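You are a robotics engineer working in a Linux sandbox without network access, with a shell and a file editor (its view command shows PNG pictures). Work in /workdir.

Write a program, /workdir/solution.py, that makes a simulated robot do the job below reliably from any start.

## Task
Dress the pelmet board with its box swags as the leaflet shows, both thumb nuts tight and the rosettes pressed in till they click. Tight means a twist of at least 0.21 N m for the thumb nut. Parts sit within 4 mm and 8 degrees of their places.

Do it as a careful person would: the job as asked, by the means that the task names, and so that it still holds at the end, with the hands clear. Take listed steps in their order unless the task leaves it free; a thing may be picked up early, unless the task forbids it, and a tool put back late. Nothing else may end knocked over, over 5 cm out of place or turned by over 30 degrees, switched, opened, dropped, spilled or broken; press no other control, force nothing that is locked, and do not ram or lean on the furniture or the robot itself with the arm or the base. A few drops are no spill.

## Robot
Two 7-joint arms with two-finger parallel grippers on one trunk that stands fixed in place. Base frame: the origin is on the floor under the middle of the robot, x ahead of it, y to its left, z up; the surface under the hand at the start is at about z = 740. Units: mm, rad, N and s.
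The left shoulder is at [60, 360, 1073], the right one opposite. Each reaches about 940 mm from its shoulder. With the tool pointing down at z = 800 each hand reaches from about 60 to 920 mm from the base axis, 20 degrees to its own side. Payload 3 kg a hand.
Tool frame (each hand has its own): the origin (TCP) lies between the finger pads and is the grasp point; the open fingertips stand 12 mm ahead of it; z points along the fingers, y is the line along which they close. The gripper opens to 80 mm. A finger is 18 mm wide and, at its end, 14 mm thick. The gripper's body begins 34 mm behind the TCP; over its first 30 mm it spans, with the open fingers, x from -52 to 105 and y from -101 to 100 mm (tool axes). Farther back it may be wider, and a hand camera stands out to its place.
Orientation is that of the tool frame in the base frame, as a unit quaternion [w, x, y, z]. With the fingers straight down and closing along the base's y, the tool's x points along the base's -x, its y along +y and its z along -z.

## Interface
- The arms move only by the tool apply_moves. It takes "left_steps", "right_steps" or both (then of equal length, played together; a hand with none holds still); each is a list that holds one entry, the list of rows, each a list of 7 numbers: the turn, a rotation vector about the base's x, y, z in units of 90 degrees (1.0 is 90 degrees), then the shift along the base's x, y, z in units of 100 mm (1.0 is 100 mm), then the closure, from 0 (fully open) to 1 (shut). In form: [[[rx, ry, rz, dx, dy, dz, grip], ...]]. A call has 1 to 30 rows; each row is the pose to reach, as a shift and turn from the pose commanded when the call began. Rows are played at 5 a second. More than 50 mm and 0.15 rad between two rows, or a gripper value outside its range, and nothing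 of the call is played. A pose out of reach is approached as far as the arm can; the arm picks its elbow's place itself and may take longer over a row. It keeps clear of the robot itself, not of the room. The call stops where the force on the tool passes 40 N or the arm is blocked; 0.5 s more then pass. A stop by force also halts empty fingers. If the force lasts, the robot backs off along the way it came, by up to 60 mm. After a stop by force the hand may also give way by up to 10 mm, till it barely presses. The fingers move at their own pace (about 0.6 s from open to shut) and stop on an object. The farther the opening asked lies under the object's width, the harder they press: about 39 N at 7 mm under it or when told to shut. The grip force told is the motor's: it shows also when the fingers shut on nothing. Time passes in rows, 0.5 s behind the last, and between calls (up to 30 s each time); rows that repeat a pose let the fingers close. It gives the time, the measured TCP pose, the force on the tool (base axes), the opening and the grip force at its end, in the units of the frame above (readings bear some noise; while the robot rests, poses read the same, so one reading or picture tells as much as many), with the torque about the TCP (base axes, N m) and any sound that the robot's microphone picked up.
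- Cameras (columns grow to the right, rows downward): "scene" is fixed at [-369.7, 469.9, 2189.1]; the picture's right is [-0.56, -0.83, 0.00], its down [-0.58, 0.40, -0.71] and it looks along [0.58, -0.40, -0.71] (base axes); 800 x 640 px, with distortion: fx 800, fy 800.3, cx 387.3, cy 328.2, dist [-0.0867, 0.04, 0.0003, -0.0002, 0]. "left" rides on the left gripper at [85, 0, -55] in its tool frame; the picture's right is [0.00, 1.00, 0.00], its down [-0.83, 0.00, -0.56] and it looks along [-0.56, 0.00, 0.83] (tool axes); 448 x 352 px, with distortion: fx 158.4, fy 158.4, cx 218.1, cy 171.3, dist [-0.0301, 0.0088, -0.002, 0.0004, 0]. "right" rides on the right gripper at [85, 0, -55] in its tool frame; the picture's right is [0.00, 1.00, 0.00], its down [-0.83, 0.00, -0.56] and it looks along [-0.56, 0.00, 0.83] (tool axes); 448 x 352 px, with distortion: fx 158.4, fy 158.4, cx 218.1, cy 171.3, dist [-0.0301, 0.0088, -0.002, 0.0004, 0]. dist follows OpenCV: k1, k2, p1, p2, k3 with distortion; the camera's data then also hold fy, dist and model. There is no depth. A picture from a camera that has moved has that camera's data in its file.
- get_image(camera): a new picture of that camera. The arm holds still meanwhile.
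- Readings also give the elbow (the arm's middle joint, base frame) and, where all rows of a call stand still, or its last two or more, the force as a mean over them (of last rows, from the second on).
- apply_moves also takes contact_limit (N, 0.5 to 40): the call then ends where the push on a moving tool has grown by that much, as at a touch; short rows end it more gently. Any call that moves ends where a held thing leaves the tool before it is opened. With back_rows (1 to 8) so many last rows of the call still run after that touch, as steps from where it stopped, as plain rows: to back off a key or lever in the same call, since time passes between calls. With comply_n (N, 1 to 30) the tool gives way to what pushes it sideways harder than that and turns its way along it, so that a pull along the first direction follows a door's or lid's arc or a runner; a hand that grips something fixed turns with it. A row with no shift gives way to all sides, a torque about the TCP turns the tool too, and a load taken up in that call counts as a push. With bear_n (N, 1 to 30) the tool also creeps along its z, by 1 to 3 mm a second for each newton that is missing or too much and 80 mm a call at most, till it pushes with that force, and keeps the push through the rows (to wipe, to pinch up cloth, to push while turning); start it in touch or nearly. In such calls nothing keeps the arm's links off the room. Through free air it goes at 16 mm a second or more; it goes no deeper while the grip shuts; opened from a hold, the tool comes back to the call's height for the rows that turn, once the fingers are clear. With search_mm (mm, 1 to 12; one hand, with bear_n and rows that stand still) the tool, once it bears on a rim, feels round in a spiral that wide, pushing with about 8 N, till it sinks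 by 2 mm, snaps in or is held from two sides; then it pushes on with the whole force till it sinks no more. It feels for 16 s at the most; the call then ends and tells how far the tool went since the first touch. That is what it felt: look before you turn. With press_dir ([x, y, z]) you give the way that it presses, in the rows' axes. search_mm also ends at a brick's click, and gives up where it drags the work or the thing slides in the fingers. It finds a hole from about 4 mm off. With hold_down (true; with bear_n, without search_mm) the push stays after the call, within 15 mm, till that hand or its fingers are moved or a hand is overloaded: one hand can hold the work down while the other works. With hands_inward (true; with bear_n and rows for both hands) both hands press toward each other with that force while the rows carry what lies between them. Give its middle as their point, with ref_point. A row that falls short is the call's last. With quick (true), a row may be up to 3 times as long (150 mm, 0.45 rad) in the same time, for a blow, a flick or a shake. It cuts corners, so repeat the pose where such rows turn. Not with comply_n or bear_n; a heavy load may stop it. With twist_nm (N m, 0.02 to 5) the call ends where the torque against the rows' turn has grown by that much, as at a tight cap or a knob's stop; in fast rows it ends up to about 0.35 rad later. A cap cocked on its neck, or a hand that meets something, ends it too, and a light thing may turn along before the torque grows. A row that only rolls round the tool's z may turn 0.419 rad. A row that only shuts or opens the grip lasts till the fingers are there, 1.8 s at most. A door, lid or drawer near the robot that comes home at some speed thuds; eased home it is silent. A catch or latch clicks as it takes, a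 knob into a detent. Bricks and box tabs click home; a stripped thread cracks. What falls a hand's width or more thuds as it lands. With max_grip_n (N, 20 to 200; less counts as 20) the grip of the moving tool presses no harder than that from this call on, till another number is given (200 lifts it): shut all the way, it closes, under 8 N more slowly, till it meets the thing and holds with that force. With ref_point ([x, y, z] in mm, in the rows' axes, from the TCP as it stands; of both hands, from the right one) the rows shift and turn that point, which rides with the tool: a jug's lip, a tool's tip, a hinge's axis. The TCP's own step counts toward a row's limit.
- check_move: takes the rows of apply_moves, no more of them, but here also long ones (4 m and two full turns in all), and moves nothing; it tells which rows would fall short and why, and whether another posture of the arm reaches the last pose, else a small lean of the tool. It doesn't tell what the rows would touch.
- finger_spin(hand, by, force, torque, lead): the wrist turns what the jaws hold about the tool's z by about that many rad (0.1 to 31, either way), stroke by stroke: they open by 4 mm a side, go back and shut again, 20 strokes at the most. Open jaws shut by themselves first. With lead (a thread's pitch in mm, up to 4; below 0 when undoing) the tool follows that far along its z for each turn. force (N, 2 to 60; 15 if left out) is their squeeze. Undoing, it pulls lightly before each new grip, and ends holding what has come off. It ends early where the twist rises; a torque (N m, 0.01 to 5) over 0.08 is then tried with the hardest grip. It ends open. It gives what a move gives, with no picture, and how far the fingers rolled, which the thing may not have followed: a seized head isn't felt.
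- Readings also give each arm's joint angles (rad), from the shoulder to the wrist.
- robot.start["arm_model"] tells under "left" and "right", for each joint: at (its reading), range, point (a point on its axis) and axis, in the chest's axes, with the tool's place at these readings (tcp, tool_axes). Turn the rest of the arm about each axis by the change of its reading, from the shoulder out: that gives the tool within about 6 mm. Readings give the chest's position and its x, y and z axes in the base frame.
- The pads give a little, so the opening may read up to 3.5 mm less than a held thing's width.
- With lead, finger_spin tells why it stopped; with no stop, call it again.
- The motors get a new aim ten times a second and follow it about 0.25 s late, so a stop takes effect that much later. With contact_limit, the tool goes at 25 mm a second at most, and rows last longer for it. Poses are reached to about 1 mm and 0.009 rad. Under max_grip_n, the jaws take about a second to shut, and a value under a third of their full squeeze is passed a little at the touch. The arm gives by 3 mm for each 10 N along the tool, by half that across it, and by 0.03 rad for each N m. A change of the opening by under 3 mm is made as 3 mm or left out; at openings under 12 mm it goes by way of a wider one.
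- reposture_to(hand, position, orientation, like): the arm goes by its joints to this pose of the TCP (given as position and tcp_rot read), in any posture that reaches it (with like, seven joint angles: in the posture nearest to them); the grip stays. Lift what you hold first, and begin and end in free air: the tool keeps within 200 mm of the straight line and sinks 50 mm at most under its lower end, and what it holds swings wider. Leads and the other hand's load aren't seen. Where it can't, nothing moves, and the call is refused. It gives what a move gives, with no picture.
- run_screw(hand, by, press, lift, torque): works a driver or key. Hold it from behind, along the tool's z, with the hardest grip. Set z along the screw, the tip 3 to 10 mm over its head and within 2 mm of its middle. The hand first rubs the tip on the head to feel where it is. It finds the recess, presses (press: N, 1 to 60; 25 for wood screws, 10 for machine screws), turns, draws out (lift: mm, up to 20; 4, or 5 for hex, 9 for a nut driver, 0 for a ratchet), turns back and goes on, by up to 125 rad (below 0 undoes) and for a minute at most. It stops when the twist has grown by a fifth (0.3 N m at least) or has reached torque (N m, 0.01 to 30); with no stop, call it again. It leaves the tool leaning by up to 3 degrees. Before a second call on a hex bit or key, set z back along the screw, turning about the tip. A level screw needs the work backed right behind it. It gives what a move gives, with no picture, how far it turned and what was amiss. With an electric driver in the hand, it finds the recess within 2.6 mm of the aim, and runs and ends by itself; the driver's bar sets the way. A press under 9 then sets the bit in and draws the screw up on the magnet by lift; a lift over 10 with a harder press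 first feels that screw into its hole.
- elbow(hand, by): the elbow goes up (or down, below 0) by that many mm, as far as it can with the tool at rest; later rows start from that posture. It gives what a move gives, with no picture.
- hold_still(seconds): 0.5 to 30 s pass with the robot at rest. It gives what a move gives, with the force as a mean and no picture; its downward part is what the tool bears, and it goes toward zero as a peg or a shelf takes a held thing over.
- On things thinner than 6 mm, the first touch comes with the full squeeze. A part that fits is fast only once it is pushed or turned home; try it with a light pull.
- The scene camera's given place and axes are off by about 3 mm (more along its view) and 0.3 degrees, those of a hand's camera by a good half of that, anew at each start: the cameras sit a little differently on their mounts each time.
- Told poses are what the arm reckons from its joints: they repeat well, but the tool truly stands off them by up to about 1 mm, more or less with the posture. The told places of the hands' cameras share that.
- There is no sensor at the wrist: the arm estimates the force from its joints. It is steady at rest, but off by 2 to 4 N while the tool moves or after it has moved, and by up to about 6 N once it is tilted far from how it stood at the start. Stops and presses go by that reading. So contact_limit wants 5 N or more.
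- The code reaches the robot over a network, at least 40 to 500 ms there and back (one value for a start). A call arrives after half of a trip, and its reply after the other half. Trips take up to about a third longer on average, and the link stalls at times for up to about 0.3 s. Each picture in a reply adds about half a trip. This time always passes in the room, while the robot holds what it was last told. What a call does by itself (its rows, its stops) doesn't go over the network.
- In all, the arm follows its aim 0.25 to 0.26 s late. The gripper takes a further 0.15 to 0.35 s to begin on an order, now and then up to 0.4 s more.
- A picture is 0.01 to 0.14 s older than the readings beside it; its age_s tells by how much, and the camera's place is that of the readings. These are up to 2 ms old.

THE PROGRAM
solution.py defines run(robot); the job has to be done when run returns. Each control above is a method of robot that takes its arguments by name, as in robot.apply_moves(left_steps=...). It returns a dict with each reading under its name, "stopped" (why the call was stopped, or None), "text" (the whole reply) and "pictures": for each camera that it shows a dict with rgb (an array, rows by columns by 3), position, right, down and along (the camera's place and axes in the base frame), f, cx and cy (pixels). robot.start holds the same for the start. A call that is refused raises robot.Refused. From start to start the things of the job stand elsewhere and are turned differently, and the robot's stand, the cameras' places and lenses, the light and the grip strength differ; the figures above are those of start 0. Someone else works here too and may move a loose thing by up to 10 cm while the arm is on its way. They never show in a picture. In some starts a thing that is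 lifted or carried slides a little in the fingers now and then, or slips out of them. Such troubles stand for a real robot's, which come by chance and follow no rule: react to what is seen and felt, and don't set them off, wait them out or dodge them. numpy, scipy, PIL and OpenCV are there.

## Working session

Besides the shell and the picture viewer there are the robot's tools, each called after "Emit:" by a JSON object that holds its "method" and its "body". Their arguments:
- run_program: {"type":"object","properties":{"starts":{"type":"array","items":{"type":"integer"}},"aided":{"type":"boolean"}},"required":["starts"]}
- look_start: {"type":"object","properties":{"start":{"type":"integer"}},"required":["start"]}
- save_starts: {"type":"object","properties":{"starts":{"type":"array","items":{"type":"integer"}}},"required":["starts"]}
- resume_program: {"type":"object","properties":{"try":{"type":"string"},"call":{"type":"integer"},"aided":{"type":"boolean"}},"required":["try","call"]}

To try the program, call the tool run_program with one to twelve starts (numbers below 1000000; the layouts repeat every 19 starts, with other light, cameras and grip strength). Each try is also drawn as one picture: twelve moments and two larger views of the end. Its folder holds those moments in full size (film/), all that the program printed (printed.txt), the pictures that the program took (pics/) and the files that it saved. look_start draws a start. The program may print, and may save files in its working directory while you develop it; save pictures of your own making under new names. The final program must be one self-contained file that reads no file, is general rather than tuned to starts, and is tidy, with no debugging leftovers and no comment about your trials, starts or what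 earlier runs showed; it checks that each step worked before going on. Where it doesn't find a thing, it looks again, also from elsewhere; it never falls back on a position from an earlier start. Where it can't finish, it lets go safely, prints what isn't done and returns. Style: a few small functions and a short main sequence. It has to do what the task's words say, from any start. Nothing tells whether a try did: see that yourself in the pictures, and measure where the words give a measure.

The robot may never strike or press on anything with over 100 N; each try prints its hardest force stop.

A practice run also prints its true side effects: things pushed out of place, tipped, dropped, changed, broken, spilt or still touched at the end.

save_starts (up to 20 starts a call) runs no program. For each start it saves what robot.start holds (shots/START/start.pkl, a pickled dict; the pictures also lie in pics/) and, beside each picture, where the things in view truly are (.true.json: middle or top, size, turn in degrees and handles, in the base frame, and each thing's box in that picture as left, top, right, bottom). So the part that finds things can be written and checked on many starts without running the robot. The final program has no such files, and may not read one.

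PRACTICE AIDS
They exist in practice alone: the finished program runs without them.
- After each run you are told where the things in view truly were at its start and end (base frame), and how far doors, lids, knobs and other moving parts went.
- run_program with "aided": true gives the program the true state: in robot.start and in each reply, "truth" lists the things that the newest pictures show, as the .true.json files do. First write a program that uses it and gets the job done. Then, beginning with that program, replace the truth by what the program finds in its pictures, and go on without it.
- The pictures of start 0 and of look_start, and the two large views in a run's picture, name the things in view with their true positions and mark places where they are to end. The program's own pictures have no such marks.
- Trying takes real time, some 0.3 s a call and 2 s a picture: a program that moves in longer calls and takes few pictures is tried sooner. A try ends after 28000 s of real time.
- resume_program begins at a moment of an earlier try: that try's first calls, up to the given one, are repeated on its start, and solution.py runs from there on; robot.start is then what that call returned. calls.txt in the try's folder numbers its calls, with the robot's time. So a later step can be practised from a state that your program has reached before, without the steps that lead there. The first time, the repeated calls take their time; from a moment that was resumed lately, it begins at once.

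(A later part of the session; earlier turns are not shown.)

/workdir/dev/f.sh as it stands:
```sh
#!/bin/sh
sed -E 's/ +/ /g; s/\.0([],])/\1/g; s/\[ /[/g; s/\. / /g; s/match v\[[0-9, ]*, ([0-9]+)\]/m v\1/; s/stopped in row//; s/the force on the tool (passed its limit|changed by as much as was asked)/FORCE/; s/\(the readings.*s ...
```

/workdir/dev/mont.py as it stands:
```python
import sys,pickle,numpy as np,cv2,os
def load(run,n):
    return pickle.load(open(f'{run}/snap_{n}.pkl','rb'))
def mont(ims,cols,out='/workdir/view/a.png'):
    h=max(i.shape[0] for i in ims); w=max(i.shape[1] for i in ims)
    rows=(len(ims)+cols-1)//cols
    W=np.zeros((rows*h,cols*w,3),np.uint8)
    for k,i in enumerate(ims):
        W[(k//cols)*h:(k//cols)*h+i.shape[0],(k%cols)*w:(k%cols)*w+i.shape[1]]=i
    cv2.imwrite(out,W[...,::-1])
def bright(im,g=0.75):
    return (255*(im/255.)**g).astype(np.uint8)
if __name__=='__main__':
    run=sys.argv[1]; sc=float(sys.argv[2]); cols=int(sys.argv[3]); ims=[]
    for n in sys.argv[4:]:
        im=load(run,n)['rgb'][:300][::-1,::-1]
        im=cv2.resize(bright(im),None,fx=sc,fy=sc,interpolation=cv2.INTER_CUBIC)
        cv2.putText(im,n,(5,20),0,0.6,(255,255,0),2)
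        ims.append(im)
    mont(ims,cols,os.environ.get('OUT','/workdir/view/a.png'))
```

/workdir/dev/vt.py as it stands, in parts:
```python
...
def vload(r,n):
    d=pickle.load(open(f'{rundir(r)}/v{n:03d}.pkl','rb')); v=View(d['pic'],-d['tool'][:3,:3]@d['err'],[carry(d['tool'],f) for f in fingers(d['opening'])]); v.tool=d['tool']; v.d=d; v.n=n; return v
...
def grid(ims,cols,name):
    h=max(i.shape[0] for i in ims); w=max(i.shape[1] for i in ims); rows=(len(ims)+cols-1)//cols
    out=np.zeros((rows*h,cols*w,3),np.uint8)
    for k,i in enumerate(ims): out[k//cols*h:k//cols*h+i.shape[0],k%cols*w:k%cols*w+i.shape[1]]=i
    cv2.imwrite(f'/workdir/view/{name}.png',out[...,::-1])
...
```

Emit:
{"method": "run_program", "body": {"starts": [225,226,227,228,229,230,231,232,233,234,235,243]}}

```text
start 225: the program ran to its end; ended at 1141 s after 379 calls; force stops 0; side effects: none; picture: runs/070_start225/film.png
truly, at the start (base frame, mm): sample swag middle [587.0, 235.0, 815.0], turned -90.0 degrees; sample swag middle [587.0, -535.0, 815.0], turned -90.0 degrees; pleated tail middle [733.0, 160.0, 832.0], turned -90.0 degrees; pleated tail middle [733.0, -460.0, 832.0], turned -90.0 degrees; fabric bell middle [732.0, 260.0, 858.0], turned -90.0 degrees; cover strip middle [674.0, -169.0, 756.0], turned -86.0 degrees; thumb nut middle [547.0, -76.0, 747.0], turned -82.0 degrees; gold rosette middle [760.0, -554.0, 814.0], turned -90.0 degrees; thumb nut middle [563.0, -249.0, 747.0], turned -107.0 degrees; gold rosette middle [760.0, -626.0, 814.0], turned -90.0 degrees
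truly, at the end (base frame, mm): sample swag middle [726.0, -36.0, 870.0], turned -90.0 degrees; sample swag middle [726.0, -265.0, 870.0], turned -90.0 degrees; pleated tail middle [723.0, 51.0, 852.0], turned -90.0 degrees; pleated tail middle [723.0, -353.0, 852.0], turned -90.0 degrees; fabric bell middle [722.0, -151.0, 878.0], turned -90.0 degrees; cover strip middle [751.0, -150.0, 943.0], turned -90.0 degrees; thumb nut middle [764.0, -260.0, 956.0], turned -90.0 degrees; gold rosette middle [715.0, -352.0, 943.0], turned -90.0 degrees; thumb nut middle [764.0, -40.0, 956.0], turned -127.0 degrees; gold rosette middle [715.0, 52.0, 943.0], turned -90.0 degrees

start 226: the program ran to its end; ended at 982 s after 372 calls; force stops 0; side effects: none; picture: runs/070_start226/film.png
truly, at the start (base frame, mm): sample swag middle [587.0, 235.0, 815.0], turned -90.0 degrees; sample swag middle [587.0, -535.0, 815.0], turned -90.0 degrees; pleated tail middle [733.0, 160.0, 832.0], turned -90.0 degrees; pleated tail middle [733.0, -460.0, 832.0], turned -90.0 degrees; fabric bell middle [732.0, 260.0, 858.0], turned -90.0 degrees; cover strip middle [646.0, -140.0, 756.0], turned -86.0 degrees; thumb nut middle [543.0, -99.0, 747.0], turned -86.0 degrees; gold rosette middle [761.0, -554.0, 814.0], turned -90.0 degrees; thumb nut middle [548.0, -214.0, 747.0], turned -82.0 degrees; gold rosette middle [761.0, -626.0, 814.0], turned -90.0 degrees
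truly, at the end (base frame, mm): sample swag middle [727.0, -35.0, 870.0], turned -90.0 degrees; sample swag middle [726.0, -265.0, 870.0], turned -90.0 degrees; pleated tail middle [723.0, 52.0, 852.0], turned -90.0 degrees; pleated tail middle [722.0, -353.0, 852.0], turned -90.0 degrees; fabric bell middle [722.0, -150.0, 878.0], turned -90.0 degrees; cover strip middle [751.0, -149.0, 943.0], turned -90.0 degrees; thumb nut middle [764.0, -260.0, 956.0], turned -96.0 degrees; gold rosette middle [714.0, -351.0, 943.0], turned -90.0 degrees; thumb nut middle [764.0, -40.0, 956.0], turned -92.0 degrees; gold rosette middle [715.0, 53.0, 943.0], turned -90.0 degrees

start 227: the program ran to its end; ended at 1014 s after 373 calls; force stops 0; side effects: none; picture: runs/070_start227/film.png
truly, at the start (base frame, mm): sample swag middle [587.0, 235.0, 815.0], turned -90.0 degrees; sample swag middle [587.0, -535.0, 815.0], turned -90.0 degrees; pleated tail middle [733.0, 160.0, 832.0], turned -90.0 degrees; pleated tail middle [733.0, -460.0, 832.0], turned -90.0 degrees; fabric bell middle [732.0, 260.0, 858.0], turned -90.0 degrees; cover strip middle [656.0, -150.0, 756.0], turned -88.0 degrees; thumb nut middle [566.0, -109.0, 747.0], turned -114.0 degrees; gold rosette middle [760.0, -554.0, 814.0], turned -90.0 degrees; thumb nut middle [546.0, -185.0, 747.0], turned -79.0 degrees; gold rosette middle [760.0, -626.0, 814.0], turned -90.0 degrees
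truly, at the end (base frame, mm): sample swag middle [727.0, -36.0, 870.0], turned -90.0 degrees; sample swag middle [726.0, -265.0, 870.0], turned -90.0 degrees; pleated tail middle [724.0, 52.0, 852.0], turned -90.0 degrees; pleated tail middle [722.0, -353.0, 852.0], turned -90.0 degrees; fabric bell middle [722.0, -150.0, 878.0], turned -90.0 degrees; cover strip middle [751.0, -151.0, 943.0], turned -90.0 degrees; thumb nut middle [764.0, -260.0, 956.0], turned -122.0 degrees; gold rosette middle [714.0, -353.0, 943.0], turned -90.0 degrees; thumb nut middle [764.0, -40.0, 956.0], turned -75.0 degrees; gold rosette middle [715.0, 51.0, 943.0], turned -90.0 degrees
c257 stopped in row 9 (right hand): the force on the tool changed by as much as was asked; 5 more tries

start 228: the program ran to its end; ended at 1023 s after 374 calls; force stops 0; side effects: none; picture: runs/070_start228/film.png
truly, at the start (base frame, mm): sample swag middle [587.0, 235.0, 815.0], turned -90.0 degrees; sample swag middle [587.0, -535.0, 815.0], turned -90.0 degrees; pleated tail middle [733.0, 160.0, 832.0], turned -90.0 degrees; pleated tail middle [733.0, -460.0, 832.0], turned -90.0 degrees; fabric bell middle [732.0, 260.0, 858.0], turned -90.0 degrees; cover strip middle [647.0, -173.0, 756.0], turned -90.0 degrees; thumb nut middle [576.0, -148.0, 747.0], turned -62.0 degrees; gold rosette middle [761.0, -554.0, 814.0], turned -90.0 degrees; thumb nut middle [548.0, -91.0, 747.0], turned -84.0 degrees; gold rosette middle [761.0, -626.0, 814.0], turned -90.0 degrees
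truly, at the end (base frame, mm): sample swag middle [727.0, -35.0, 870.0], turned -90.0 degrees; sample swag middle [727.0, -264.0, 870.0], turned -90.0 degrees; pleated tail middle [724.0, 52.0, 852.0], turned -90.0 degrees; pleated tail middle [724.0, -353.0, 851.0], turned -90.0 degrees; fabric bell middle [722.0, -150.0, 878.0], turned -90.0 degrees; cover strip middle [752.0, -149.0, 943.0], turned -90.0 degrees; thumb nut middle [764.0, -40.0, 956.0], turned -62.0 degrees; gold rosette middle [716.0, -351.0, 943.0], turned -90.0 degrees; thumb nut middle [764.0, -260.0, 956.0], turned -93.0 degrees; gold rosette middle [715.0, 53.0, 943.0], turned -90.0 degrees
c40 the fingers missed the thumb nut; 5 more tries

start 229: the program ran to its end; ended at 937 s after 382 calls; force stops 0; side effects: none; picture: runs/070_start229/film.png
truly, at the start (base frame, mm): sample swag middle [587.0, 235.0, 815.0], turned -90.0 degrees; sample swag middle [587.0, -535.0, 815.0], turned -90.0 degrees; pleated tail middle [733.0, 160.0, 832.0], turned -90.0 degrees; pleated tail middle [733.0, -460.0, 832.0], turned -90.0 degrees; fabric bell middle [732.0, 260.0, 858.0], turned -90.0 degrees; cover strip middle [665.0, -131.0, 756.0], turned -95.0 degrees; thumb nut middle [560.0, -51.0, 747.0], turned -120.0 degrees; gold rosette middle [760.0, -554.0, 814.0], turned -90.0 degrees; thumb nut middle [583.0, -154.0, 747.0], turned -87.0 degrees; gold rosette middle [760.0, -626.0, 814.0], turned -90.0 degrees
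truly, at the end (base frame, mm): sample swag middle [727.0, -36.0, 870.0], turned -90.0 degrees; sample swag middle [727.0, -265.0, 870.0], turned -90.0 degrees; pleated tail middle [612.0, 430.0, 765.0], turned 77.0 degrees; pleated tail middle [733.0, -460.0, 832.0], turned -90.0 degrees; fabric bell middle [723.0, -150.0, 877.0], turned -90.0 degrees; cover strip middle [577.0, -132.0, 752.0], turned -86.0 degrees; thumb nut middle [528.0, -10.0, 747.0], turned -108.0 degrees; gold rosette middle [760.0, -554.0, 814.0], turned -90.0 degrees; thumb nut middle [542.0, -258.0, 747.0], turned -87.0 degrees; gold rosette middle [760.0, -626.0, 814.0], turned -90.0 degrees
c147 stopped in row 5 (left hand): the held thing left the tool; 5 more tries
c198 the tail had to be drawn out of a corner; 4 more tries
c247 the tail had to be drawn out of a corner; 3 more tries
c310 stopped in row 11 (right hand): the force on the tool changed by as much as was asked; 2 more tries
c350 the tail is not to be found on the bench; 1 more tries
c380 the tail is not to be found on the bench; 0 more tries
c380 Gave up: the tail is not to be found on the bench. Not done: the left tail, the right tail, the cover strip, the right thumb nut, tightening it, the left thumb nut, tightening it, the left rosette, pressing it in, the right rosette, pressing it in

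start 230: the program ran to its end; ended at 1262 s after 447 calls; force stops 0; side effects: none; picture: runs/070_start230/film.png
truly, at the start (base frame, mm): sample swag middle [587.0, 235.0, 815.0], turned -90.0 degrees; sample swag middle [587.0, -535.0, 815.0], turned -90.0 degrees; pleated tail middle [733.0, 160.0, 832.0], turned -90.0 degrees; pleated tail middle [733.0, -460.0, 832.0], turned -90.0 degrees; fabric bell middle [732.0, 260.0, 858.0], turned -90.0 degrees; cover strip middle [650.0, -171.0, 756.0], turned -90.0 degrees; thumb nut middle [586.0, -142.0, 747.0], turned -96.0 degrees; gold rosette middle [760.0, -554.0, 814.0], turned -90.0 degrees; thumb nut middle [573.0, -209.0, 747.0], turned -102.0 degrees; gold rosette middle [760.0, -626.0, 814.0], turned -90.0 degrees
truly, at the end (base frame, mm): sample swag middle [727.0, -36.0, 870.0], turned -90.0 degrees; sample swag middle [726.0, -265.0, 870.0], turned -90.0 degrees; pleated tail middle [724.0, 51.0, 852.0], turned -90.0 degrees; pleated tail middle [723.0, -353.0, 852.0], turned -90.0 degrees; fabric bell middle [722.0, -151.0, 877.0], turned -90.0 degrees; cover strip middle [752.0, -151.0, 943.0], turned -90.0 degrees; thumb nut middle [764.0, -260.0, 956.0], turned -128.0 degrees; gold rosette middle [715.0, -353.0, 943.0], turned -90.0 degrees; thumb nut middle [764.0, -40.0, 956.0], turned -120.0 degrees; gold rosette middle [716.0, 51.0, 943.0], turned -90.0 degrees
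c281 stopped in row 4 (right hand): the held thing left the tool; 5 more tries

start 231: the program ran to its end; ended at 841 s after 344 calls; force stops 0; side effects: none; picture: runs/070_start231/film.png
truly, at the start (base frame, mm): sample swag middle [587.0, 235.0, 815.0], turned -90.0 degrees; sample swag middle [587.0, -535.0, 815.0], turned -90.0 degrees; pleated tail middle [733.0, 160.0, 832.0], turned -90.0 degrees; pleated tail middle [733.0, -460.0, 832.0], turned -90.0 degrees; fabric bell middle [732.0, 260.0, 858.0], turned -90.0 degrees; cover strip middle [657.0, -127.0, 756.0], turned -90.0 degrees; thumb nut middle [576.0, -159.0, 747.0], turned -100.0 degrees; gold rosette middle [760.0, -554.0, 814.0], turned -90.0 degrees; thumb nut middle [569.0, -102.0, 747.0], turned -119.0 degrees; gold rosette middle [760.0, -626.0, 814.0], turned -90.0 degrees
truly, at the end (base frame, mm): sample swag middle [727.0, -36.0, 870.0], turned -90.0 degrees; sample swag middle [727.0, -265.0, 870.0], turned -90.0 degrees; pleated tail middle [725.0, 52.0, 851.0], turned -90.0 degrees; pleated tail middle [700.0, -394.0, 748.0], turned -23.0 degrees; fabric bell middle [722.0, -151.0, 877.0], turned -90.0 degrees; cover strip middle [599.0, -126.0, 756.0], turned -90.0 degrees; thumb nut middle [542.0, -252.0, 747.0], turned -101.0 degrees; gold rosette middle [760.0, -554.0, 814.0], turned -90.0 degrees; thumb nut middle [544.0, -2.0, 747.0], turned -101.0 degrees; gold rosette middle [760.0, -626.0, 814.0], turned -90.0 degrees
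c19 stopped in row 6 (right hand): the held thing left the tool; 5 more tries
c188 stopped in row 3 (right hand): the held thing left the tool; 5 more tries
c224 the tail lies out of reach; 4 more tries
c253 the tail lies out of reach; 3 more tries
c284 the tail lies out of reach; 2 more tries
c313 the tail lies out of reach; 1 more tries
c342 the tail lies out of reach; 0 more tries
c342 Gave up: the tail lies out of reach. Not done: the right tail, the cover strip, the right thumb nut, tightening it, the left thumb nut, tightening it, the left rosette, pressing it in, the right rosette, pressing it in

start 232: the program ran to its end; ended at 1054 s after 367 calls; force stops 0; side effects: none; picture: runs/070_start232/film.png
truly, at the start (base frame, mm): sample swag middle [587.0, 235.0, 815.0], turned -90.0 degrees; sample swag middle [587.0, -535.0, 815.0], turned -90.0 degrees; pleated tail middle [733.0, 160.0, 832.0], turned -90.0 degrees; pleated tail middle [733.0, -460.0, 832.0], turned -90.0 degrees; fabric bell middle [732.0, 260.0, 858.0], turned -90.0 degrees; cover strip middle [667.0, -142.0, 756.0], turned -99.0 degrees; thumb nut middle [555.0, -64.0, 747.0], turned -104.0 degrees; gold rosette middle [760.0, -554.0, 814.0], turned -90.0 degrees; thumb nut middle [551.0, -140.0, 747.0], turned -95.0 degrees; gold rosette middle [760.0, -626.0, 814.0], turned -90.0 degrees
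truly, at the end (base frame, mm): sample swag middle [727.0, -36.0, 870.0], turned -90.0 degrees; sample swag middle [726.0, -264.0, 870.0], turned -90.0 degrees; pleated tail middle [724.0, 52.0, 851.0], turned -90.0 degrees; pleated tail middle [723.0, -353.0, 852.0], turned -90.0 degrees; fabric bell middle [722.0, -149.0, 877.0], turned -91.0 degrees; cover strip middle [752.0, -150.0, 943.0], turned -90.0 degrees; thumb nut middle [764.0, -260.0, 956.0], turned -122.0 degrees; gold rosette middle [715.0, -352.0, 943.0], turned -90.0 degrees; thumb nut middle [764.0, -40.0, 956.0], turned -110.0 degrees; gold rosette middle [715.0, 52.0, 943.0], turned -90.0 degrees

start 233: the program ran to its end; ended at 1115 s after 416 calls; force stops 0; side effects: none; picture: runs/070_start233/film.png
truly, at the start (base frame, mm): sample swag middle [587.0, 235.0, 815.0], turned -90.0 degrees; sample swag middle [587.0, -535.0, 815.0], turned -90.0 degrees; pleated tail middle [733.0, 160.0, 832.0], turned -90.0 degrees; pleated tail middle [733.0, -460.0, 832.0], turned -90.0 degrees; fabric bell middle [732.0, 260.0, 858.0], turned -90.0 degrees; cover strip middle [641.0, -157.0, 756.0], turned -87.0 degrees; thumb nut middle [552.0, -100.0, 747.0], turned -100.0 degrees; gold rosette middle [760.0, -554.0, 814.0], turned -90.0 degrees; thumb nut middle [552.0, -173.0, 747.0], turned -115.0 degrees; gold rosette middle [760.0, -626.0, 814.0], turned -90.0 degrees
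truly, at the end (base frame, mm): sample swag middle [727.0, -36.0, 870.0], turned -90.0 degrees; sample swag middle [727.0, -265.0, 870.0], turned -90.0 degrees; pleated tail middle [724.0, 52.0, 852.0], turned -90.0 degrees; pleated tail middle [723.0, -353.0, 852.0], turned -90.0 degrees; fabric bell middle [722.0, -150.0, 878.0], turned -90.0 degrees; cover strip middle [752.0, -151.0, 943.0], turned -90.0 degrees; thumb nut middle [764.0, -260.0, 956.0], turned -115.0 degrees; gold rosette middle [715.0, -353.0, 943.0], turned -90.0 degrees; thumb nut middle [764.0, -40.0, 956.0], turned -126.0 degrees; gold rosette middle [715.0, 51.0, 943.0], turned -90.0 degrees
c210 stopped in row 6 (right hand): the held thing left the tool; 5 more tries
c378 the rosette does not sit in its place; 5 more tries

start 234: the program ran to its end; ended at 2702 s after 822 calls; force stops 1, the hardest at 40 N; side effects: pm rosette1 on the floor; picture: runs/070_start234/film.png
truly, at the start (base frame, mm): sample swag middle [587.0, 235.0, 815.0], turned -90.0 degrees; sample swag middle [587.0, -535.0, 815.0], turned -90.0 degrees; pleated tail middle [733.0, 160.0, 832.0], turned -90.0 degrees; pleated tail middle [733.0, -460.0, 832.0], turned -90.0 degrees; fabric bell middle [732.0, 260.0, 858.0], turned -90.0 degrees; cover strip middle [679.0, -151.0, 756.0], turned -88.0 degrees; thumb nut middle [558.0, -123.0, 747.0], turned -122.0 degrees; gold rosette middle [760.0, -554.0, 814.0], turned -90.0 degrees; thumb nut middle [561.0, -233.0, 747.0], turned -81.0 degrees; gold rosette middle [760.0, -626.0, 814.0], turned -90.0 degrees
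truly, at the end (base frame, mm): sample swag middle [726.0, -36.0, 870.0], turned -90.0 degrees; sample swag middle [727.0, -265.0, 870.0], turned -90.0 degrees; pleated tail middle [724.0, 52.0, 852.0], turned -90.0 degrees; pleated tail middle [723.0, -353.0, 852.0], turned -90.0 degrees; fabric bell middle [721.0, -151.0, 878.0], turned -90.0 degrees; cover strip middle [751.0, -150.0, 943.0], turned -90.0 degrees; thumb nut middle [764.0, -260.0, 956.0], turned -123.0 degrees; gold rosette middle [716.0, 52.0, 943.0], turned -90.0 degrees; thumb nut middle [764.0, -40.0, 956.0], turned -81.0 degrees; gold rosette middle [530.0, -264.0, 17.0], turned 109.0 degrees
c19 stopped in row 3 (right hand): the held thing left the tool; 5 more tries
c123 stopped in row 5 (left hand): the held thing left the tool; 5 more tries
c173 the bell had to be drawn out of a corner; 4 more tries
c407 stopped in row 4 (right hand): the held thing left the tool; 5 more tries
c461 stopped in row 14 (right hand): the held thing left the tool; 5 more tries
c495 stopped in row 9 (right hand): the held thing left the tool; 4 more tries
c628 the rosette is not to be found on the bench; 5 more tries
c666 the rosette lies out of reach; 4 more tries
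c704 the rosette lies out of reach; 3 more tries
c742 the rosette is not to be found on the bench; 2 more tries
c782 the rosette lies out of reach; 1 more tries
c820 the rosette lies out of reach; 0 more tries
c820 Gave up: the rosette lies out of reach. Not done: the right rosette, pressing it in

start 235: the program ran to its end; ended at 1201 s after 402 calls; force stops 0; side effects: none; picture: runs/070_start235/film.png
truly, at the start (base frame, mm): sample swag middle [587.0, 235.0, 815.0], turned -90.0 degrees; sample swag middle [587.0, -535.0, 815.0], turned -90.0 degrees; pleated tail middle [733.0, 160.0, 832.0], turned -90.0 degrees; pleated tail middle [733.0, -460.0, 832.0], turned -90.0 degrees; fabric bell middle [732.0, 260.0, 858.0], turned -90.0 degrees; cover strip middle [650.0, -135.0, 756.0], turned -86.0 degrees; thumb nut middle [554.0, -52.0, 747.0], turned -74.0 degrees; gold rosette middle [760.0, -554.0, 814.0], turned -90.0 degrees; thumb nut middle [550.0, -140.0, 747.0], turned -80.0 degrees; gold rosette middle [760.0, -626.0, 814.0], turned -90.0 degrees
truly, at the end (base frame, mm): sample swag middle [727.0, -36.0, 870.0], turned -90.0 degrees; sample swag middle [727.0, -265.0, 870.0], turned -90.0 degrees; pleated tail middle [724.0, 51.0, 852.0], turned -90.0 degrees; pleated tail middle [724.0, -353.0, 852.0], turned -90.0 degrees; fabric bell middle [721.0, -151.0, 878.0], turned -90.0 degrees; cover strip middle [752.0, -150.0, 943.0], turned -90.0 degrees; thumb nut middle [764.0, -260.0, 956.0], turned -80.0 degrees; gold rosette middle [715.0, -352.0, 943.0], turned -90.0 degrees; thumb nut middle [764.0, -40.0, 956.0], turned -92.0 degrees; gold rosette middle [716.0, 52.0, 943.0], turned -90.0 degrees
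c43 the fingers missed the thumb nut; 5 more tries
c179 stopped in row 4 (left hand): the held thing left the tool; 5 more tries

start 243: the program ran to its end; ended at 1057 s after 408 calls; force stops 0; side effects: none; picture: runs/070_start243/film.png
truly, at the start (base frame, mm): sample swag middle [581.0, -249.0, 815.0], turned -135.0 degrees; sample swag middle [37.0, -793.0, 815.0], turned -135.0 degrees; pleated tail middle [632.0, -405.0, 832.0], turned -135.0 degrees; pleated tail middle [193.0, -844.0, 832.0], turned -135.0 degrees; fabric bell middle [701.0, -334.0, 858.0], turned -135.0 degrees; cover strip middle [365.0, -569.0, 756.0], turned -137.0 degrees; thumb nut middle [324.0, -480.0, 747.0], turned -151.0 degrees; gold rosette middle [146.0, -930.0, 814.0], turned -135.0 degrees; thumb nut middle [244.0, -556.0, 747.0], turned -119.0 degrees; gold rosette middle [95.0, -980.0, 814.0], turned -135.0 degrees
truly, at the end (base frame, mm): sample swag middle [488.0, -540.0, 870.0], turned -135.0 degrees; sample swag middle [327.0, -701.0, 870.0], turned -135.0 degrees; pleated tail middle [548.0, -475.0, 852.0], turned -135.0 degrees; pleated tail middle [263.0, -761.0, 851.0], turned -136.0 degrees; fabric bell middle [404.0, -617.0, 878.0], turned -135.0 degrees; cover strip middle [426.0, -637.0, 943.0], turned -135.0 degrees; thumb nut middle [512.0, -569.0, 956.0], turned -167.0 degrees; gold rosette middle [257.0, -754.0, 943.0], turned -135.0 degrees; thumb nut middle [356.0, -724.0, 956.0], turned -122.0 degrees; gold rosette middle [543.0, -469.0, 943.0], turned -135.0 degrees
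c96 stopped in row 4 (right hand): the held thing left the tool; 5 more tries
c184 stopped in row 5 (right hand): the held thing left the tool; 5 more tries
c299 stopped in row 2 (right hand): the held thing left the tool; 5 more tries
c312 stopped in row 6 (right hand): the held thing left the tool; 4 more tries
```

```bash
cd /workdir; for p in "227 257" "228 40" "235 43" "233 378"; do set -- $p; echo "--- $1"; grep -nE "^!!" runs/070_start$1/log.txt | head -3 | cut -c1-60 >/dev/null; n=$(grep -nE "^!! (stopped in row 9|the fingers missed|the rosette does not)" runs/070_start$1/log.txt | head -1 | cut -d: -f1); sed -n "$((n-7)),$((n+5))p" runs/070_start$1/log.txt | dev/f.sh 150; done
```

```text
--- 227
== set_nut [1] call 243
 c244 t601 r open/apply_ [27.68 -109.05 87.21 0.11 -0.23 28.59] F [-1.3, 2.2, -2] o 79.9 
 c248 v51 search [-195.7 -123.5 -0 ] [1 1.] | [-76.4 -135.8 0 ] [0.2 0.4] | [-78.7 155 0 ] [0.4 0 ]
 c251 v52 home_in at [-195.76 -123.5 -170.96 0 0 0 ] moved [-0.03 0.05 -0 0 0 0 ] [0 0.]
 c255 v53 home_in at [-195.83 -123.51 -170.97 0 0 0 ] moved [-0.1 0.04 -0.01 0 0 0 ] [0 0.]
 c256 t632 r open/apply_ [-195.77 -123.17 -123.99 -0.12 -0.34 0.1 ] F [-0.3, 1, -0.5] o 46.9 
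 c257 t634 r move/apply_ [-194.57 -123.57 -157.39 0.34 -0.11 0.1 ] F [-1, 0.7, 0.8] o 46.9 row 9 (right hand): touch 
!!  9 (right hand): FORCE; 5 more tries
 c258 t636 r open/apply_ [-194.57 -123.37 -157.49 0.34 -0.11 0.1 ] F [-1, -0.2, -0.1] o 79.9 
 c262 v54 search [-185.3 -192.7 0 ] [1 1.] | [-80.4 -136.1 0 ] [0.1 0.4] | [-79.2 155 0 ] [0.4 0 ]
 c265 v55 home_in at [-184.69 -192.25 -170.63 0 0 0.09] moved [0.62 0.45 0.33 0 0 0.09] [1 1.]
 c266 t655 r open/apply_ [-184.32 -192.23 -123.89 -0.23 -0 0.1 ] F [-0.9, 1.5, 0.6] o 46.9 
 c268 t659 r open/apply_ [-184.52 -192.43 -167.99 -0.23 -0 0.1 ] F [-0.5, 1.6, 1.9] o 27.1 
--- 228
 c27 v8 search [-195 -150.1 -0 ] [1 1.] | [-189.9 58.2 -0 ] [1 1.] | [-110.8 -148.2 0 ] [0.1 0.3]
 c30 v9 home_in at [-190.8 58.67 -170.95 0 0 0 ] moved [-0.85 0.49 -0.04 0 0 0 ] [0.05 0 ]
 c34 v10 home_in at [-189.96 58.62 -170.9 0 0 -0 ] moved [-0.02 0.44 0 0 0 -0 ] [0 0.]
 c35 t79 r open/apply_ [-189.83 57.89 -123.93 -0.1 0.23 -0.21] F [0.4, 0.3, -0.9] o 46.5 
 c37 t85 r sink/apply_ [-190.33 58.1 -172.63 -0.1 0.23 -0.21] F [0.3, 0, -0.6] o 46.5 row 13 (right hand): touch 
 c38 t87 r open/apply_ [-190.33 58.2 -172.63 -0.1 0.23 -0.21] F [0.3, -0.3, -0.7] o 0.0 
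 c39 t88 r open/apply_ [-190.33 58.2 -172.63 -0.1 0.23 -0.21] F [0.3, 0.2, -0.8] o 47.1 
!! the fingers missed the thumb nut; 5 more tries
 c41 t91 r open/apply_ [-190.13 58.1 -127.43 -0.1 0.23 -0.21] F [-2.5, -0.4, -0.2] o 80.1 
 c44 v11 search [-77.9 -23.7 -0.1] [1 0.2 1 0.3 0.4] | [-77.8 35.2 -0.1] [0.8 0.2 0 0 0 ] | [-77.8 14 -0.1] [0.8 0 0 0.1 0 ]
 c46 v12 search [-168.8 121.4 -0 ] [1 1.] | [-195 -150.2 -0 ] [1 1.] | [-110.9 -146.5 0 ] [0.1 0.3]
 c49 v13 home_in at [-168.06 122.26 -170.74 0 0 -0 ] moved [0.78 0.9 0.18 0 0 -0 ] [1 1.]
 c50 t110 r open/apply_ [-168.75 121.9 -123.82 0.13 -0 0.25] F [-2.4, -0.7, 0.5] o 47.1 
--- 235
 c30 v8 search [-195.9 141.6 0 ] [1 1.] | [-188.3 9.7 0 ] [1 1.] | [-108.5 -158.9 -0 ] [0.4 0.6]
 c33 v9 home_in at [-187.06 10.09 -170.96 -0 -0 0 ] moved [1.22 0.39 0.05 -0 -0 0 ] [0.36 0.1 ]
 c37 v10 home_in at [-187.84 7.68 -171.03 -0 0 -0.02] moved [0.44 -2.03 -0.02 -0 0 -0.02] [0.41 0.1 ]
 c38 t82 r open/apply_ [-187.65 9.66 -124.04 -0.02 -0 -0.05] F [-1.4, 0.1, 0.3] o 46.7 
 c40 t87 r sink/apply_ [-188.46 10.24 -172.34 -0.02 -0 -0.05] F [-2.3, -0.6, 1.4] o 46.7 row 13 (right hand): touch 
 c41 t89 r open/apply_ [-188.36 10.34 -172.34 -0.02 -0 -0.05] F [-2.2, -0.6, 1.4] o 0.0 
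 c42 t90 r open/apply_ [-188.36 10.34 -172.34 -0.02 -0 -0.05] F [-2.2, -0.7, 1.4] o 47.4 
!! the fingers missed the thumb nut; 5 more tries
 c44 t93 r open/apply_ [-188.76 10.56 -127.44 -0.02 -0 -0.05] F [-1.5, 0.5, 3.1] o 80.0 
 c48 v11 search [-74.7 16.3 4.4] [1 0.8 1 0.4 0.4] | [-71.8 -22.5 4.4] [0.8 0 0.1 0 0.1] | [-77.7 53.9 4.4] [0.8 0 0 0.1 0 ]
 c51 v12 search [-184.1 -81 -0.1] [1 1.] | [-196.3 141.7 0 ] [1 1.] | [-118 148.1 -0 ] [0.2 0.4]
 c54 v13 home_in at [-183.1 -80.76 -170.71 0 0 0.09] moved [1.01 0.28 0.21 0 0 0.09] [1 1.]
 c55 t113 r open/apply_ [-184.07 -80.43 -123.31 -0.02 -0 -0.16] F [-2.1, 1, 2.3] o 47.0 
--- 233
 c367 v66 check_placed at [3.45 201.59 26.74 -0.04 -0.18 0.19] moved [-0.09 0.08 0.26 -0.03 -0.17 -0 ] [0.73 0.61 1 ]
== press_rosette [1] call 367
 c372 t1036 l open/apply_ [2.45 201.89 68.29 -0.2 0.11 -0.08] F [0.3, -1.3, 1.1] o 0.0 
 c374 t1040 l sink/apply_ [3.15 202.5 42.39 -0.2 0.11 -0.08] F [1.1, -1, 0.6] o 0.0 row 8 (left hand): touch 
 c375 t1043 l bear/apply_ [2.85 202.61 41.39 -0.2 -0.12 -0.08] F [-2.5, 1.2, 12.7] o 0.0 snap 
 c376 t1044 l bear/apply_ [2.85 202.51 41.39 -0.2 -0 -0.08] F [-0.8, 0.3, 6.6] o 0.0 
 c378 v67 check_placed at [3.69 201.06 28.89 -0.01 0.06 0.47] moved [1.19 -1.14 2.59 -0.01 0.06 0.47] [0.8 0.62 1 ]
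!! the rosette does not sit in its place; 5 more tries
== set_rosette [-1] call 378
 c381 t1053 r open/apply_ [-337.01 -408.93 257.65 0.15 -0.12 0.15] F [-1.2, -0.9, -1.5] o 80.1 
 c383 v68 search [47.2 -404.4 0.2] [0.9 0.8 1 ] | [70.8 -404.3 0.4] [0.4 0.2 0.1] | [-148.7 -425.5 -0.5] [0 0.5 0 ]
 c386 v69 home_in at [47.66 -403.35 -102.48 -0 0 -0.01] moved [0.5 1.07 -0.12 -0 0 -0.21] [0.89 0.65 1 ]
 c387 t1066 r open/apply_ [49.7 -404.92 -42.14 0.26 -0 0.15] F [-2.1, 1.3, -0.3] o 30.2 
```

```bash
cd /workdir; for s in 229 231; do echo "--- $s"; awk '/^!!/{p=1} p' runs/070_start$s/log.txt | grep -E "match.*([0-9], [0-9]+, [0-9]+, [0-9]+, [0-9]+, [0-9]+\])|RE |PLAN|!!|row [0-9]|^==" | grep -vE "sink/|bear/" | sed -E 's/ [0-9]+s$//' | dev/f.sh 160 | tr -d "'," | head -24; done; grep -B3 -m1 "left the tool" runs/070_start229/log.txt | dev/f.sh 150;  grep -B3 "left the tool" runs/070_start231/log.txt | dev/f.sh 150 | tail -6
```

```text
--- 229
!!  5 (left hand): the held thing left the tool; 5 more tries
 c185 m v40 q 0.77 centre [-51 127 -151.] up [0.03 1 -0.04] 
 PLAN [(lL [-26 28 -27] [0.6 -0.8 0.1] 57)] down [0.64 -0.04 -0.77] out [-101 1 20.]
 c190 m v41 RE centre [-51 127 -152.] up [0.05 1 -0.02] moved [1 1 -0 -1 -0 1.]
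!! the tail had to be drawn out of a corner; 4 more tries
 c233 m v51 q 0.73 centre [-115 167 -179.] up [-0.97 0.01 0.22] 
 PLAN [(rL [-36 2 -52] [0.9 -0.1 0.4] 63)] down [0.13 -0.61 -0.78] out [-27 12 41.]
 c240 m v52 RE centre [-118 168 -179.] up [-0.97 0.02 0.22] moved [-0 1 -1 -2 0 1.]
!! the tail had to be drawn out of a corner; 3 more tries
 c283 m v62 q 0.81 centre [-146 180 -166.] up [-0.99 -0.06 0.13] 
 PLAN [(l [-29 -0 -45] [1 0 0.3] 62) (r [-14 0 5] [0 0 -1] 50)] down [0.13 -0.36 -0.92] out [-2 7 28.]
 c289 m v63 RE centre [-145 179 -167.] up [-0.99 -0.06 0.14] moved [-0 0 1 0 -0 -0.]
 c302 m v66 RE centre [-113 211 221.] up [-0.78 0.32 0.54] moved [-10 -2 -10 1 2 -2.]
 c305 t752 r move/apply_ [-131.75 130.73 273.85 53.75 -18.02 7.11] F [4 -2.9 2.4] o 67.9 row 11 (right hand): touch 
!!  11 (right hand): FORCE; 2 more tries
 c318 t786 l move/apply_ [-69.1 529.54 -11.73 18.82 -29.68 62.91] F [1 -1 1.9] o 51.9 row 17 (left hand): touch 
 c350 m v76 q 0.00 centre [37 62 -81.] up [-0.88 -0.08 0.46] 
!! the tail is not to be found on the bench; 1 more tries
 c380 m v86 q 0.00 centre [12 9 -60.] up [0.62 0.78 -0.11] 
!! the tail is not to be found on the bench; 0 more tries
!! Gave up: the tail is not to be found on the bench Not done: the left tail the right tail the cover strip the right thumb nut tightening it the left thum
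--- 231
!!  6 (right hand): the held thing left the tool; 5 more tries
== hang [swag 114] call 72
== hang [swag -114] call 100
== hang [bell 0] call 126
== hang [tail 202] call 153
== hang [tail -202] call 175
 c188 t353 r move/apply_ [-55.22 -309.83 22.16 -0.12 -0.13 90.17] F [0 -1.2 1.1] o 39.2 row 3 (right hand): the held thing left the tool 
!!  3 (right hand): the held thing left the tool; 5 more tries
 c224 m v48 q 0.82 centre [-32 -243 -177.] up [-0.74 -0.54 0.41] 
!! the tail lies out of reach; 4 more tries
 c253 m v58 q 0.81 centre [-33 -244 -177.] up [-0.76 -0.52 0.4 ] 
!! the tail lies out of reach; 3 more tries
 c284 m v68 q 0.81 centre [-32 -243 -177.] up [-0.74 -0.54 0.4 ] 
!! the tail lies out of reach; 2 more tries
 c313 m v78 q 0.81 centre [-32 -244 -177.] up [-0.73 -0.55 0.4 ] 
!! the tail lies out of reach; 1 more tries
 c342 m v88 q 0.81 centre [-31 -244 -177.] up [-0.73 -0.55 0.4 ] 
!! the tail lies out of reach; 0 more tries
!! Gave up: the tail lies out of reach Not done: the right tail the cover strip the right thumb nut tightening it the left thumb nut tightening it the lef
 c141 v30 home_in at [10.95 309.15 -8.59 -0 0 -0.06] moved [-0.23 0.33 -0.28 -0 -0 -0.14] [1 1 1.]
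 c142 t266 l open/apply_ [-2.95 308.82 42.16 0.26 -0.25 -89.79] F [-0.4, -1.6, 0.7] o 67.9 
 c144 t271 l open/apply_ [-2.85 309.22 -3.34 -0.12 0.13 -90.27] F [-0.3, 0.2, 1] o 49.1 
 c147 t276 l move/apply_ [-56.01 200.39 41.65 0.13 0 -90.36] F [0.3, -0.5, 1.4] o 39.4 row 5 (left hand): the held thing left the tool 
--
 c183 v38 home_in at [11.01 -309.75 -7.5 -0 -0 0.02] moved [0.74 -0.16 0.72 -0 -0 0.03] [1 1 1.]
 c184 t346 r open/apply_ [-2.72 -310 42.06 -0.12 -0.13 90.25] F [0.8, -1.2, 0.2] o 67.5 
 c186 t350 r open/apply_ [-3.32 -309.4 -2.94 -0.12 -0.01 89.77] F [-0.3, -1.1, 0] o 49.2 
 c188 t353 r move/apply_ [-55.22 -309.83 22.16 -0.12 -0.13 90.17] F [0, -1.2, 1.1] o 39.2 row 3 (right hand): the held thing left the tool 
!!  3 (right hand): the held thing left the tool; 5 more tries
```

```bash
cd /workdir; awk '/c305 t752/{p=1} p' runs/070_start229/log.txt | grep -E "search|match|move/" | dev/f.sh 150 | head -16; cat dev/vt.py | head -40; cat dev/t29.py | head -30; cat src/p2c.py
```

```text
 c305 t752 r move/apply_ [-131.75 130.73 273.85 53.75 -18.02 7.11] F [4, -2.9, 2.4] o 67.9 row 11 (right hand): touch 
 c318 t786 l move/apply_ [-69.1 529.54 -11.73 18.82 -29.68 62.91] F [1, -1, 1.9] o 51.9 row 17 (left hand): touch 
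 c324 v67 search [-135.1 286.3 7.7] [0.4 0 0.4] | [-159.1 304.1 4.7] [0.2 0.4 0 ] | [-157.4 282.8 4.7] [0.5 0 0 ]
 c326 v68 search [-120.7 471 -16 ] [0.2 0.4 0.2] | [-166.3 255.4 4.9] [0.6 0 0.2] | [-189.2 273.3 5 ] [0.2 0.4 0 ]
 c328 v69 search [-127.8 340.9 4.4] [0.4 0 0.4] | [-18.1 249.5 20.4] [0.2 0.2 0.2] | [-149.4 334.7 4.7] [0.6 0 0 ]
 c330 v70 search [-158.3 288.8 1.1] [0.3 0.5 0 ] | [-151.1 249.9 -0.3] [0.2 0.3 0 ] | [-152 383.8 0.6] [0 0.5 0 ]
 c334 v71 search [-147 17.6 4.7] [0.9 0.8 0.6 0.3 0.4] | [-143.6 -21.5 4.7] [0.8 0 0 0 0.1] | [-150.1 56.1 4.7] [0.8 0 0 0 0 ]
 c334 v71 search [-194.5 -108.9 0 ] [1 1.] | [-208.9 139.7 -0 ] [0.8 1 ] | [-199.1 -88.8 -0 ] [0.1 0.4]
 c337 v72 search [-148.1 19.1 4.9] [0.9 0.6 1 0.1 0.4] | [-150.4 45.6 4.9] [0.8 0 0 0.1 0 ] | [-144.8 -20.8 4.8] [0.8 0 0 0 0.1]
 c337 v72 search [-194.8 -108.4 -0 ] [1 1.] | [-209.6 139.3 -0 ] [1 1.] | [-142.8 -350.3 0 ] [0.3 0 ]
 c339 v73 search [41.4 -305 -0.2] [0.3 1 0.4] | [42.5 -282.8 -0.6] [0.3 0.2 1 ] | [-152.1 -248.7 4.8] [0.6 0 0.4]
 c339 v73 search [8.4 -309.4 0.1] [0.5 1 1 ] | [-139.6 -260.1 4.6] [0.5 0 0 ] | [-15.5 -311 9.9] [0.1 0.2 0 ]
 c339 v73 search [8.6 -309.4 0.3] [0.8 1 1 ] | [-37.9 -308.6 19.4] [0.1 0.4 0.2] | [-159.4 -258.5 5.1] [0.5 0 0 ]
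 c339 v73 search [47.7 -476.4 0 ] [0.9 1 1 ] | [47.4 -403.8 0.4] [0.9 1 1 ] | [-153.8 -456.1 0.1] [0 0.5 0 ]
 c339 m v73 q 0.00 centre [-40 -106 -26.] up [-0.57 0.8 0.19] 9s
 c350 m v76 q 0.00 centre [37 62 -81.] up [-0.88 -0.08 0.46] 13s
import sys,pickle,glob,numpy as np,cv2
np.set_printoptions(suppress=True,precision=2,linewidth=170)
sys.path.insert(0,'/workdir/dev')
from mont import mont,load,bright
src=''.join(open(f'/workdir/src/{n}.py').read() for n in ('p1','p1b','p2','p2b','p2c','p2d') if glob.glob(f'/workdir/src/{n}.py'))
exec(src)
def tcp(state,h):
    T=pose(*state[h+'_position']); q=state[h+'_tcp_rot']; T[:3,:3]=Rotation.from_quat([*q[1:],q[0]]).as_matrix(); return T
def six(T): return np.r_[T[:3,3],Rotation.from_matrix(T[:3,:3]).as_rotvec(degrees=True)]
def overlay(view,items,sc=3,crop=True,pad=25,lab='',chan=None,size=None):
    im=(np.clip(view.rgb/1.7,0,1)**0.8*255).astype(np.uint8)
    if chan is not None:
        c=view.rgb@np.array(COLOURS[chan]); im=np.repeat(np.clip(128+c*200,0,255).astype(np.uint8)[...,None],3,2)
    pts=[]
    for shape,T in items:
        for o in shape:
            p,n,off,c=edges(view,o,T,2.5); px=view.project(carry(T,p)); pts.append(np.c_[px,(c>0.03)&(abs(off)<1)])
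    pts=np.vstack(pts) if pts else np.zeros((0,3))
    x0,y0,x1,y1=0,0,448,300
    if crop and len(pts):
        x0,y0=np.maximum(pts[:,:2].min(0)-pad,0).astype(int); x1,y1=np.minimum(pts[:,:2].max(0)+pad,(448,300)).astype(int)
    if size: sc=min(size[0]/(x1-x0),size[1]/(y1-y0))
    im=cv2.resize(im[y0:y1,x0:x1],None,fx=sc,fy=sc,interpolation=cv2.INTER_CUBIC)
    for u,v,ok in pts:
        cv2.circle(im,(int(round(((u-x0+.5)*sc-.5)*16)),int(round(((v-y0+.5)*sc-.5)*16))),18,(0,255,0) if ok else (0,160,255),-1,cv2.LINE_AA,4)
    im=im[::-1,::-1].copy(); cv2.putText(im,lab,(4,14),0,0.45,(255,255,0),1)
    return im
def start(n): return pickle.load(open(f'/workdir/shots/{n}/start.pkl','rb'))

def rundir(r):
    g=glob.glob(f'/workdir/runs/{r}') or glob.glob(f'/workdir/runs/{r}_*'); return g[0]
def vload(r,n):
    d=pickle.load(open(f'{rundir(r)}/v{n:03d}.pkl','rb')); v=View(d['pic'],-d['tool'][:3,:3]@d['err'],[carry(d['tool'],f) for f in fingers(d['opening'])]); v.tool=d['tool']; v.d=d; v.n=n; return v
def fits_of(r): return [(n,who,[Outline(*o) for o in sh],g,sl,p) for n,who,sh,g,sl,p in pickle.load(open(f'{rundir(r)}/fits.pkl','rb'))]
def grid(ims,cols,name):
    h=max(i.shape[0] for i in ims); w=max(i.shape[1] for i in ims); rows=(len(ims)+cols-1)//cols
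    out=np.zeros((rows*h,cols*w,3),np.uint8)
    for k,i in enumerate(ims): out[k//cols*h:k//cols*h+i.shape[0],k%cols*w:k%cols*w+i.shape[1]]=i
    cv2.imwrite(f'/workdir/view/{name}.png',out[...,::-1])
def show(r,ns,name='a',cols=2,size=(700,480),crop=True,chan=None,first=True):
from t19 import *
def rech(r,lasts,size=300):
    M=pickle.load(open(f'{rundir(r)}/matches.pkl','rb')); ims=[]
    for m in M:
        if m[0][-1] in lasts:
            for n in m[0][-3:]: ims.append(wire(vload(r,n),m[2],m[4],lab=f'{r[9:]} v{n}',size=size,pad=25))
    return ims
if __name__=='__main__':
    ims=[]
    for a in sys.argv[1:]:
        r,l=a.split(':'); ims+=rech(r,[int(x) for x in l.split(',')])
    grid(ims,6,'a')


def blot(canvas, pixels, value=1):
    cv2.fillConvexPoly(canvas, cv2.convexHull(np.int32(16 * pixels)), value, shift=4)


def covered(view, solids):
    canvas = np.zeros(view.rgb.shape[:2], np.uint8)
    canvas[LAST_ROW:] = 1
    for solid in solids:
        blot(canvas, view.project(np.linspace(solid, solid[:, None], 9).reshape(-1, 3)))
    return cv2.dilate(canvas, np.ones((5, 5))) > 0


def clues(view, kind, known):
    """For each pixel, from -1 to 1, whether it shows a part's colour and whether a lining; 0 where known solids explain it."""
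    brass = tint(view.rgb, 'gold') * tint(view.rgb, 'gilt')
    coloured = np.minimum(2 * (tint(view.rgb, 'red') if kind.shape[0].colour == 'red' else brass), 1)
    cream = np.interp(view.rgb @ (0.5, 0.5, -1) / (view.rgb.sum(-1) + 0.1), (-0.005, 0.012, 0.04, 0.06), (-1, 1, 1, 0))
    lining, explained = cream / 2 - coloured, covered(view, known)
    return np.float32([(2 * coloured - 1) * ~explained, lining * (~explained | (lining > 0))]) * ~covered(view, view.in_front)


def tally(view, clue, kind, poses):
    """For each pose of a part, the sum of the clues under it and the most that they could give.

    Nearness gains nothing, and a lining counts only beside the part's colour.
    """
    drape = kind.body[0] if kind.cloth is None else kind.cloth
    lining = drape[drape[:, 0] > drape[:, 0].max() - 0.1]
    fronts, backs, *others = [view.project(carry(poses, solid)) for solid in (drape, lining, *kind.body[1:])]
    from_behind = inv(view.to_camera @ poses)[:, 0, 3] > lining[0, 0]
    sums = []
    for index in range(len(poses)):
        canvas = np.zeros(clue.shape[1:], np.uint8)
        blot(canvas, fronts[index])
        if kind.cloth is not None and from_behind[index]:
            blot(canvas, backs[index], 2)
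        for pixels in others:
            blot(canvas, pixels[index])
        x, y, width, height = cv2.boundingRect(canvas)
        area = np.s_[y:y + height, x:x + width]
        front, back = clue[0][area][canvas[area] == 1], clue[1][area][canvas[area] == 2]
        lined = min(back.sum(), 4 * max(front.sum(), 0))
        sums.append((front.sum() + lined, np.count_nonzero(front) + np.count_nonzero(back) / 2))
    away = norm(carry(view.to_camera @ poses, [middle(kind)]), axis=-1)
    return np.array(sums) * np.minimum(away / 350, 1) ** 2


def middle(kind):
    corners = np.vstack(kind.body)
    return (corners.min(0) + corners.max(0)) / 2


def jolt(poses, centre, spread, random):
    """The poses, each shifted and turned at random about a point of its own."""
    steps = np.tile(np.eye(4), (len(poses), 1, 1))
    size = spread * random.uniform(0.2, 1, (len(poses), 1))
    steps[:, :3, :3] = Rotation.from_rotvec(size * random.normal(size=(len(poses), 3)), degrees=True).as_matrix()
    steps[:, :3, 3] = centre - steps[:, :3, :3] @ centre + 0.7 * size * random.normal(size=(len(poses), 3))
    return poses @ steps


def turns(kind, part):
    """The pose turned step by step about the axes of each of the part's solids."""
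    return np.array([part @ pose(*solid.mean(0)) @ twist((0, 0, 0, *angle * axis)) @ pose(*-solid.mean(0))
                     for solid in kind.body for axis in np.eye(3) for angle in range(0, 360, 30)])


def match(sights, kind, poses, ground=(), spread=30):
    """Improves guesses at the pose of a part that may rest on some solids. Returns the best and its fit, up to 1."""
    def score(poses, size):
        astray = (abs(clearance(kind.body, poses, ground)) - 3).clip(0) if ground else 0
        sums, most = sum(tally(view, clue, kind, poses) for view, clue in sights).T
        return sums - most * astray / (12 + size), most

    random, scores = np.random.default_rng(), score(poses, spread)[0]
    sizes = np.r_[np.geomspace(spread, spread / 5, 14), np.geomspace(spread / 2, 1.5, 22)]
    for kept, size in zip(np.geomspace(min(len(poses), 300), 2, len(sizes)).astype(int), sizes):
        best = np.argsort(-scores)[:kept]
        trials = jolt(np.repeat(poses[best], max(400 // kept, 8), 0), middle(kind), size, random).reshape(kept, -1, 4, 4)
        trials[:, 0] = poses[best]
        scores = score(trials.reshape(-1, 4, 4), size)[0].reshape(kept, -1)
        poses, scores = trials[np.arange(kept), scores.argmax(1)], scores.max(1)
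    best = poses[scores.argmax()]
    return best, scores.max() / (score(best[None], 0)[1][0] + 100)


def recheck(kind, part, sights, plane):
    """The pose of a part that may have slid a little in the xy plane of a frame; the last sight is from close by."""
    def posed(steps):
        return plane @ np.array([twist(step * (6, 6, 1, 2, 2, 6)) for step in steps]) @ inv(plane) @ part

    random, step = np.random.default_rng(), np.zeros(6)
    weights = [1 / (tally(view, clue, kind, part[None])[0, 1] + 100) / len(sights) for view, clue in sights]
    for size in np.geomspace(1.5, 0.1, 10):
        steps = np.r_[[step], step + size * random.normal(size=(80, 6))]
        fits = sum(weight * tally(view, clue, kind, posed(steps))[:, 0] for weight, (view, clue) in zip(weights, sights))
        step = steps[(fits - 0.008 * np.square(steps).sum(1)).argmax()]
    view, (coloured, _) = sights[-1]
    seen, most = tally(view, np.array([coloured, 0 * coloured]), kind, posed([step]))[0]
    if seen < -most / 2:
        raise Trouble(f'the {kind.name} is not where it was')
    return posed([step])[0]


def guesses(sights, kind, spots, count=8000):
    """Poses of a part, half of them flat on a side, with some point of it on a spot that shows its colour well."""
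    random = np.random.default_rng()
    votes = sum(map_coordinates(cv2.dilate(clue[0], np.ones((3, 3))), view.project(spots).T[::-1], order=0) for view, clue in sights)
    spots = spots[np.argsort(-votes)[np.geomspace(8, 300, count).astype(int) - 8]]
    ups = random.normal(size=(count, 3))
    ups[::2] = -random.choice(ConvexHull(np.vstack(kind.body)).equations[:, :3], count // 2)
    aheads = np.cross(ups, random.normal(size=(count, 3)))
    axes = np.stack([aheads, np.cross(ups, aheads), ups], 1)
    poses = np.tile(np.eye(4), (count, 1, 1))
    poses[:, :3, :3] = axes / norm(axes, axis=2, keepdims=True)
    anchors = random.choice(np.vstack([np.linspace(solid.mean(0), solid, 4, endpoint=False).reshape(-1, 3) for solid in kind.body]), count)
    poses[:, :3, 3] = spots - carry(poses, anchors[:, None])[:, 0]
    return poses
```

```bash
cd /workdir; sed -n 40,60p dev/vt.py; cat > dev/t30.py <<'EOF'
from vt import *
r=sys.argv[1]; ims=[]
for n in map(int,sys.argv[2].split(',')):
    v=vload(r,n); im=(np.clip(v.rgb/1.7,0,1)**0.8*255).astype(np.uint8)[:300][::-1,::-1].copy(); cv2.putText(im,f'v{n}',(4,14),0,0.5,(255,255,0),1); ims.append(im)
grid(ims,min(3,len(ims)),'a')
EOF
cd dev; python3 t30.py 070_start229 64,65,66,67,68,70
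```

```text
def show(r,ns,name='a',cols=2,size=(700,480),crop=True,chan=None,first=True):
    F=fits_of(r); ims=[]
    for n in ns:
        v=vload(r,n); items=[];seen=set()
        for m,who,sh,g,sl,p in F:
            if m==n and not (first and who in seen): items.append((sh,p)); seen.add(who)
        ims.append(overlay(v,items,crop=crop and bool(items),lab=f'{r} v{n}',size=size,chan=chan))
    grid(ims,cols,name)
def raw(r,n,sc=1.7,box=None):
    v=vload(r,n); im=(np.clip(v.rgb/1.7,0,1)**0.8*255).astype(np.uint8)[:290][::-1,::-1]
    if box: im=im[box[1]:box[3],box[0]:box[2]]
    im=cv2.resize(im,None,fx=sc,fy=sc,interpolation=cv2.INTER_CUBIC).copy(); cv2.putText(im,f'{r} v{n}',(4,14),0,0.45,(255,255,0),1); return im
```

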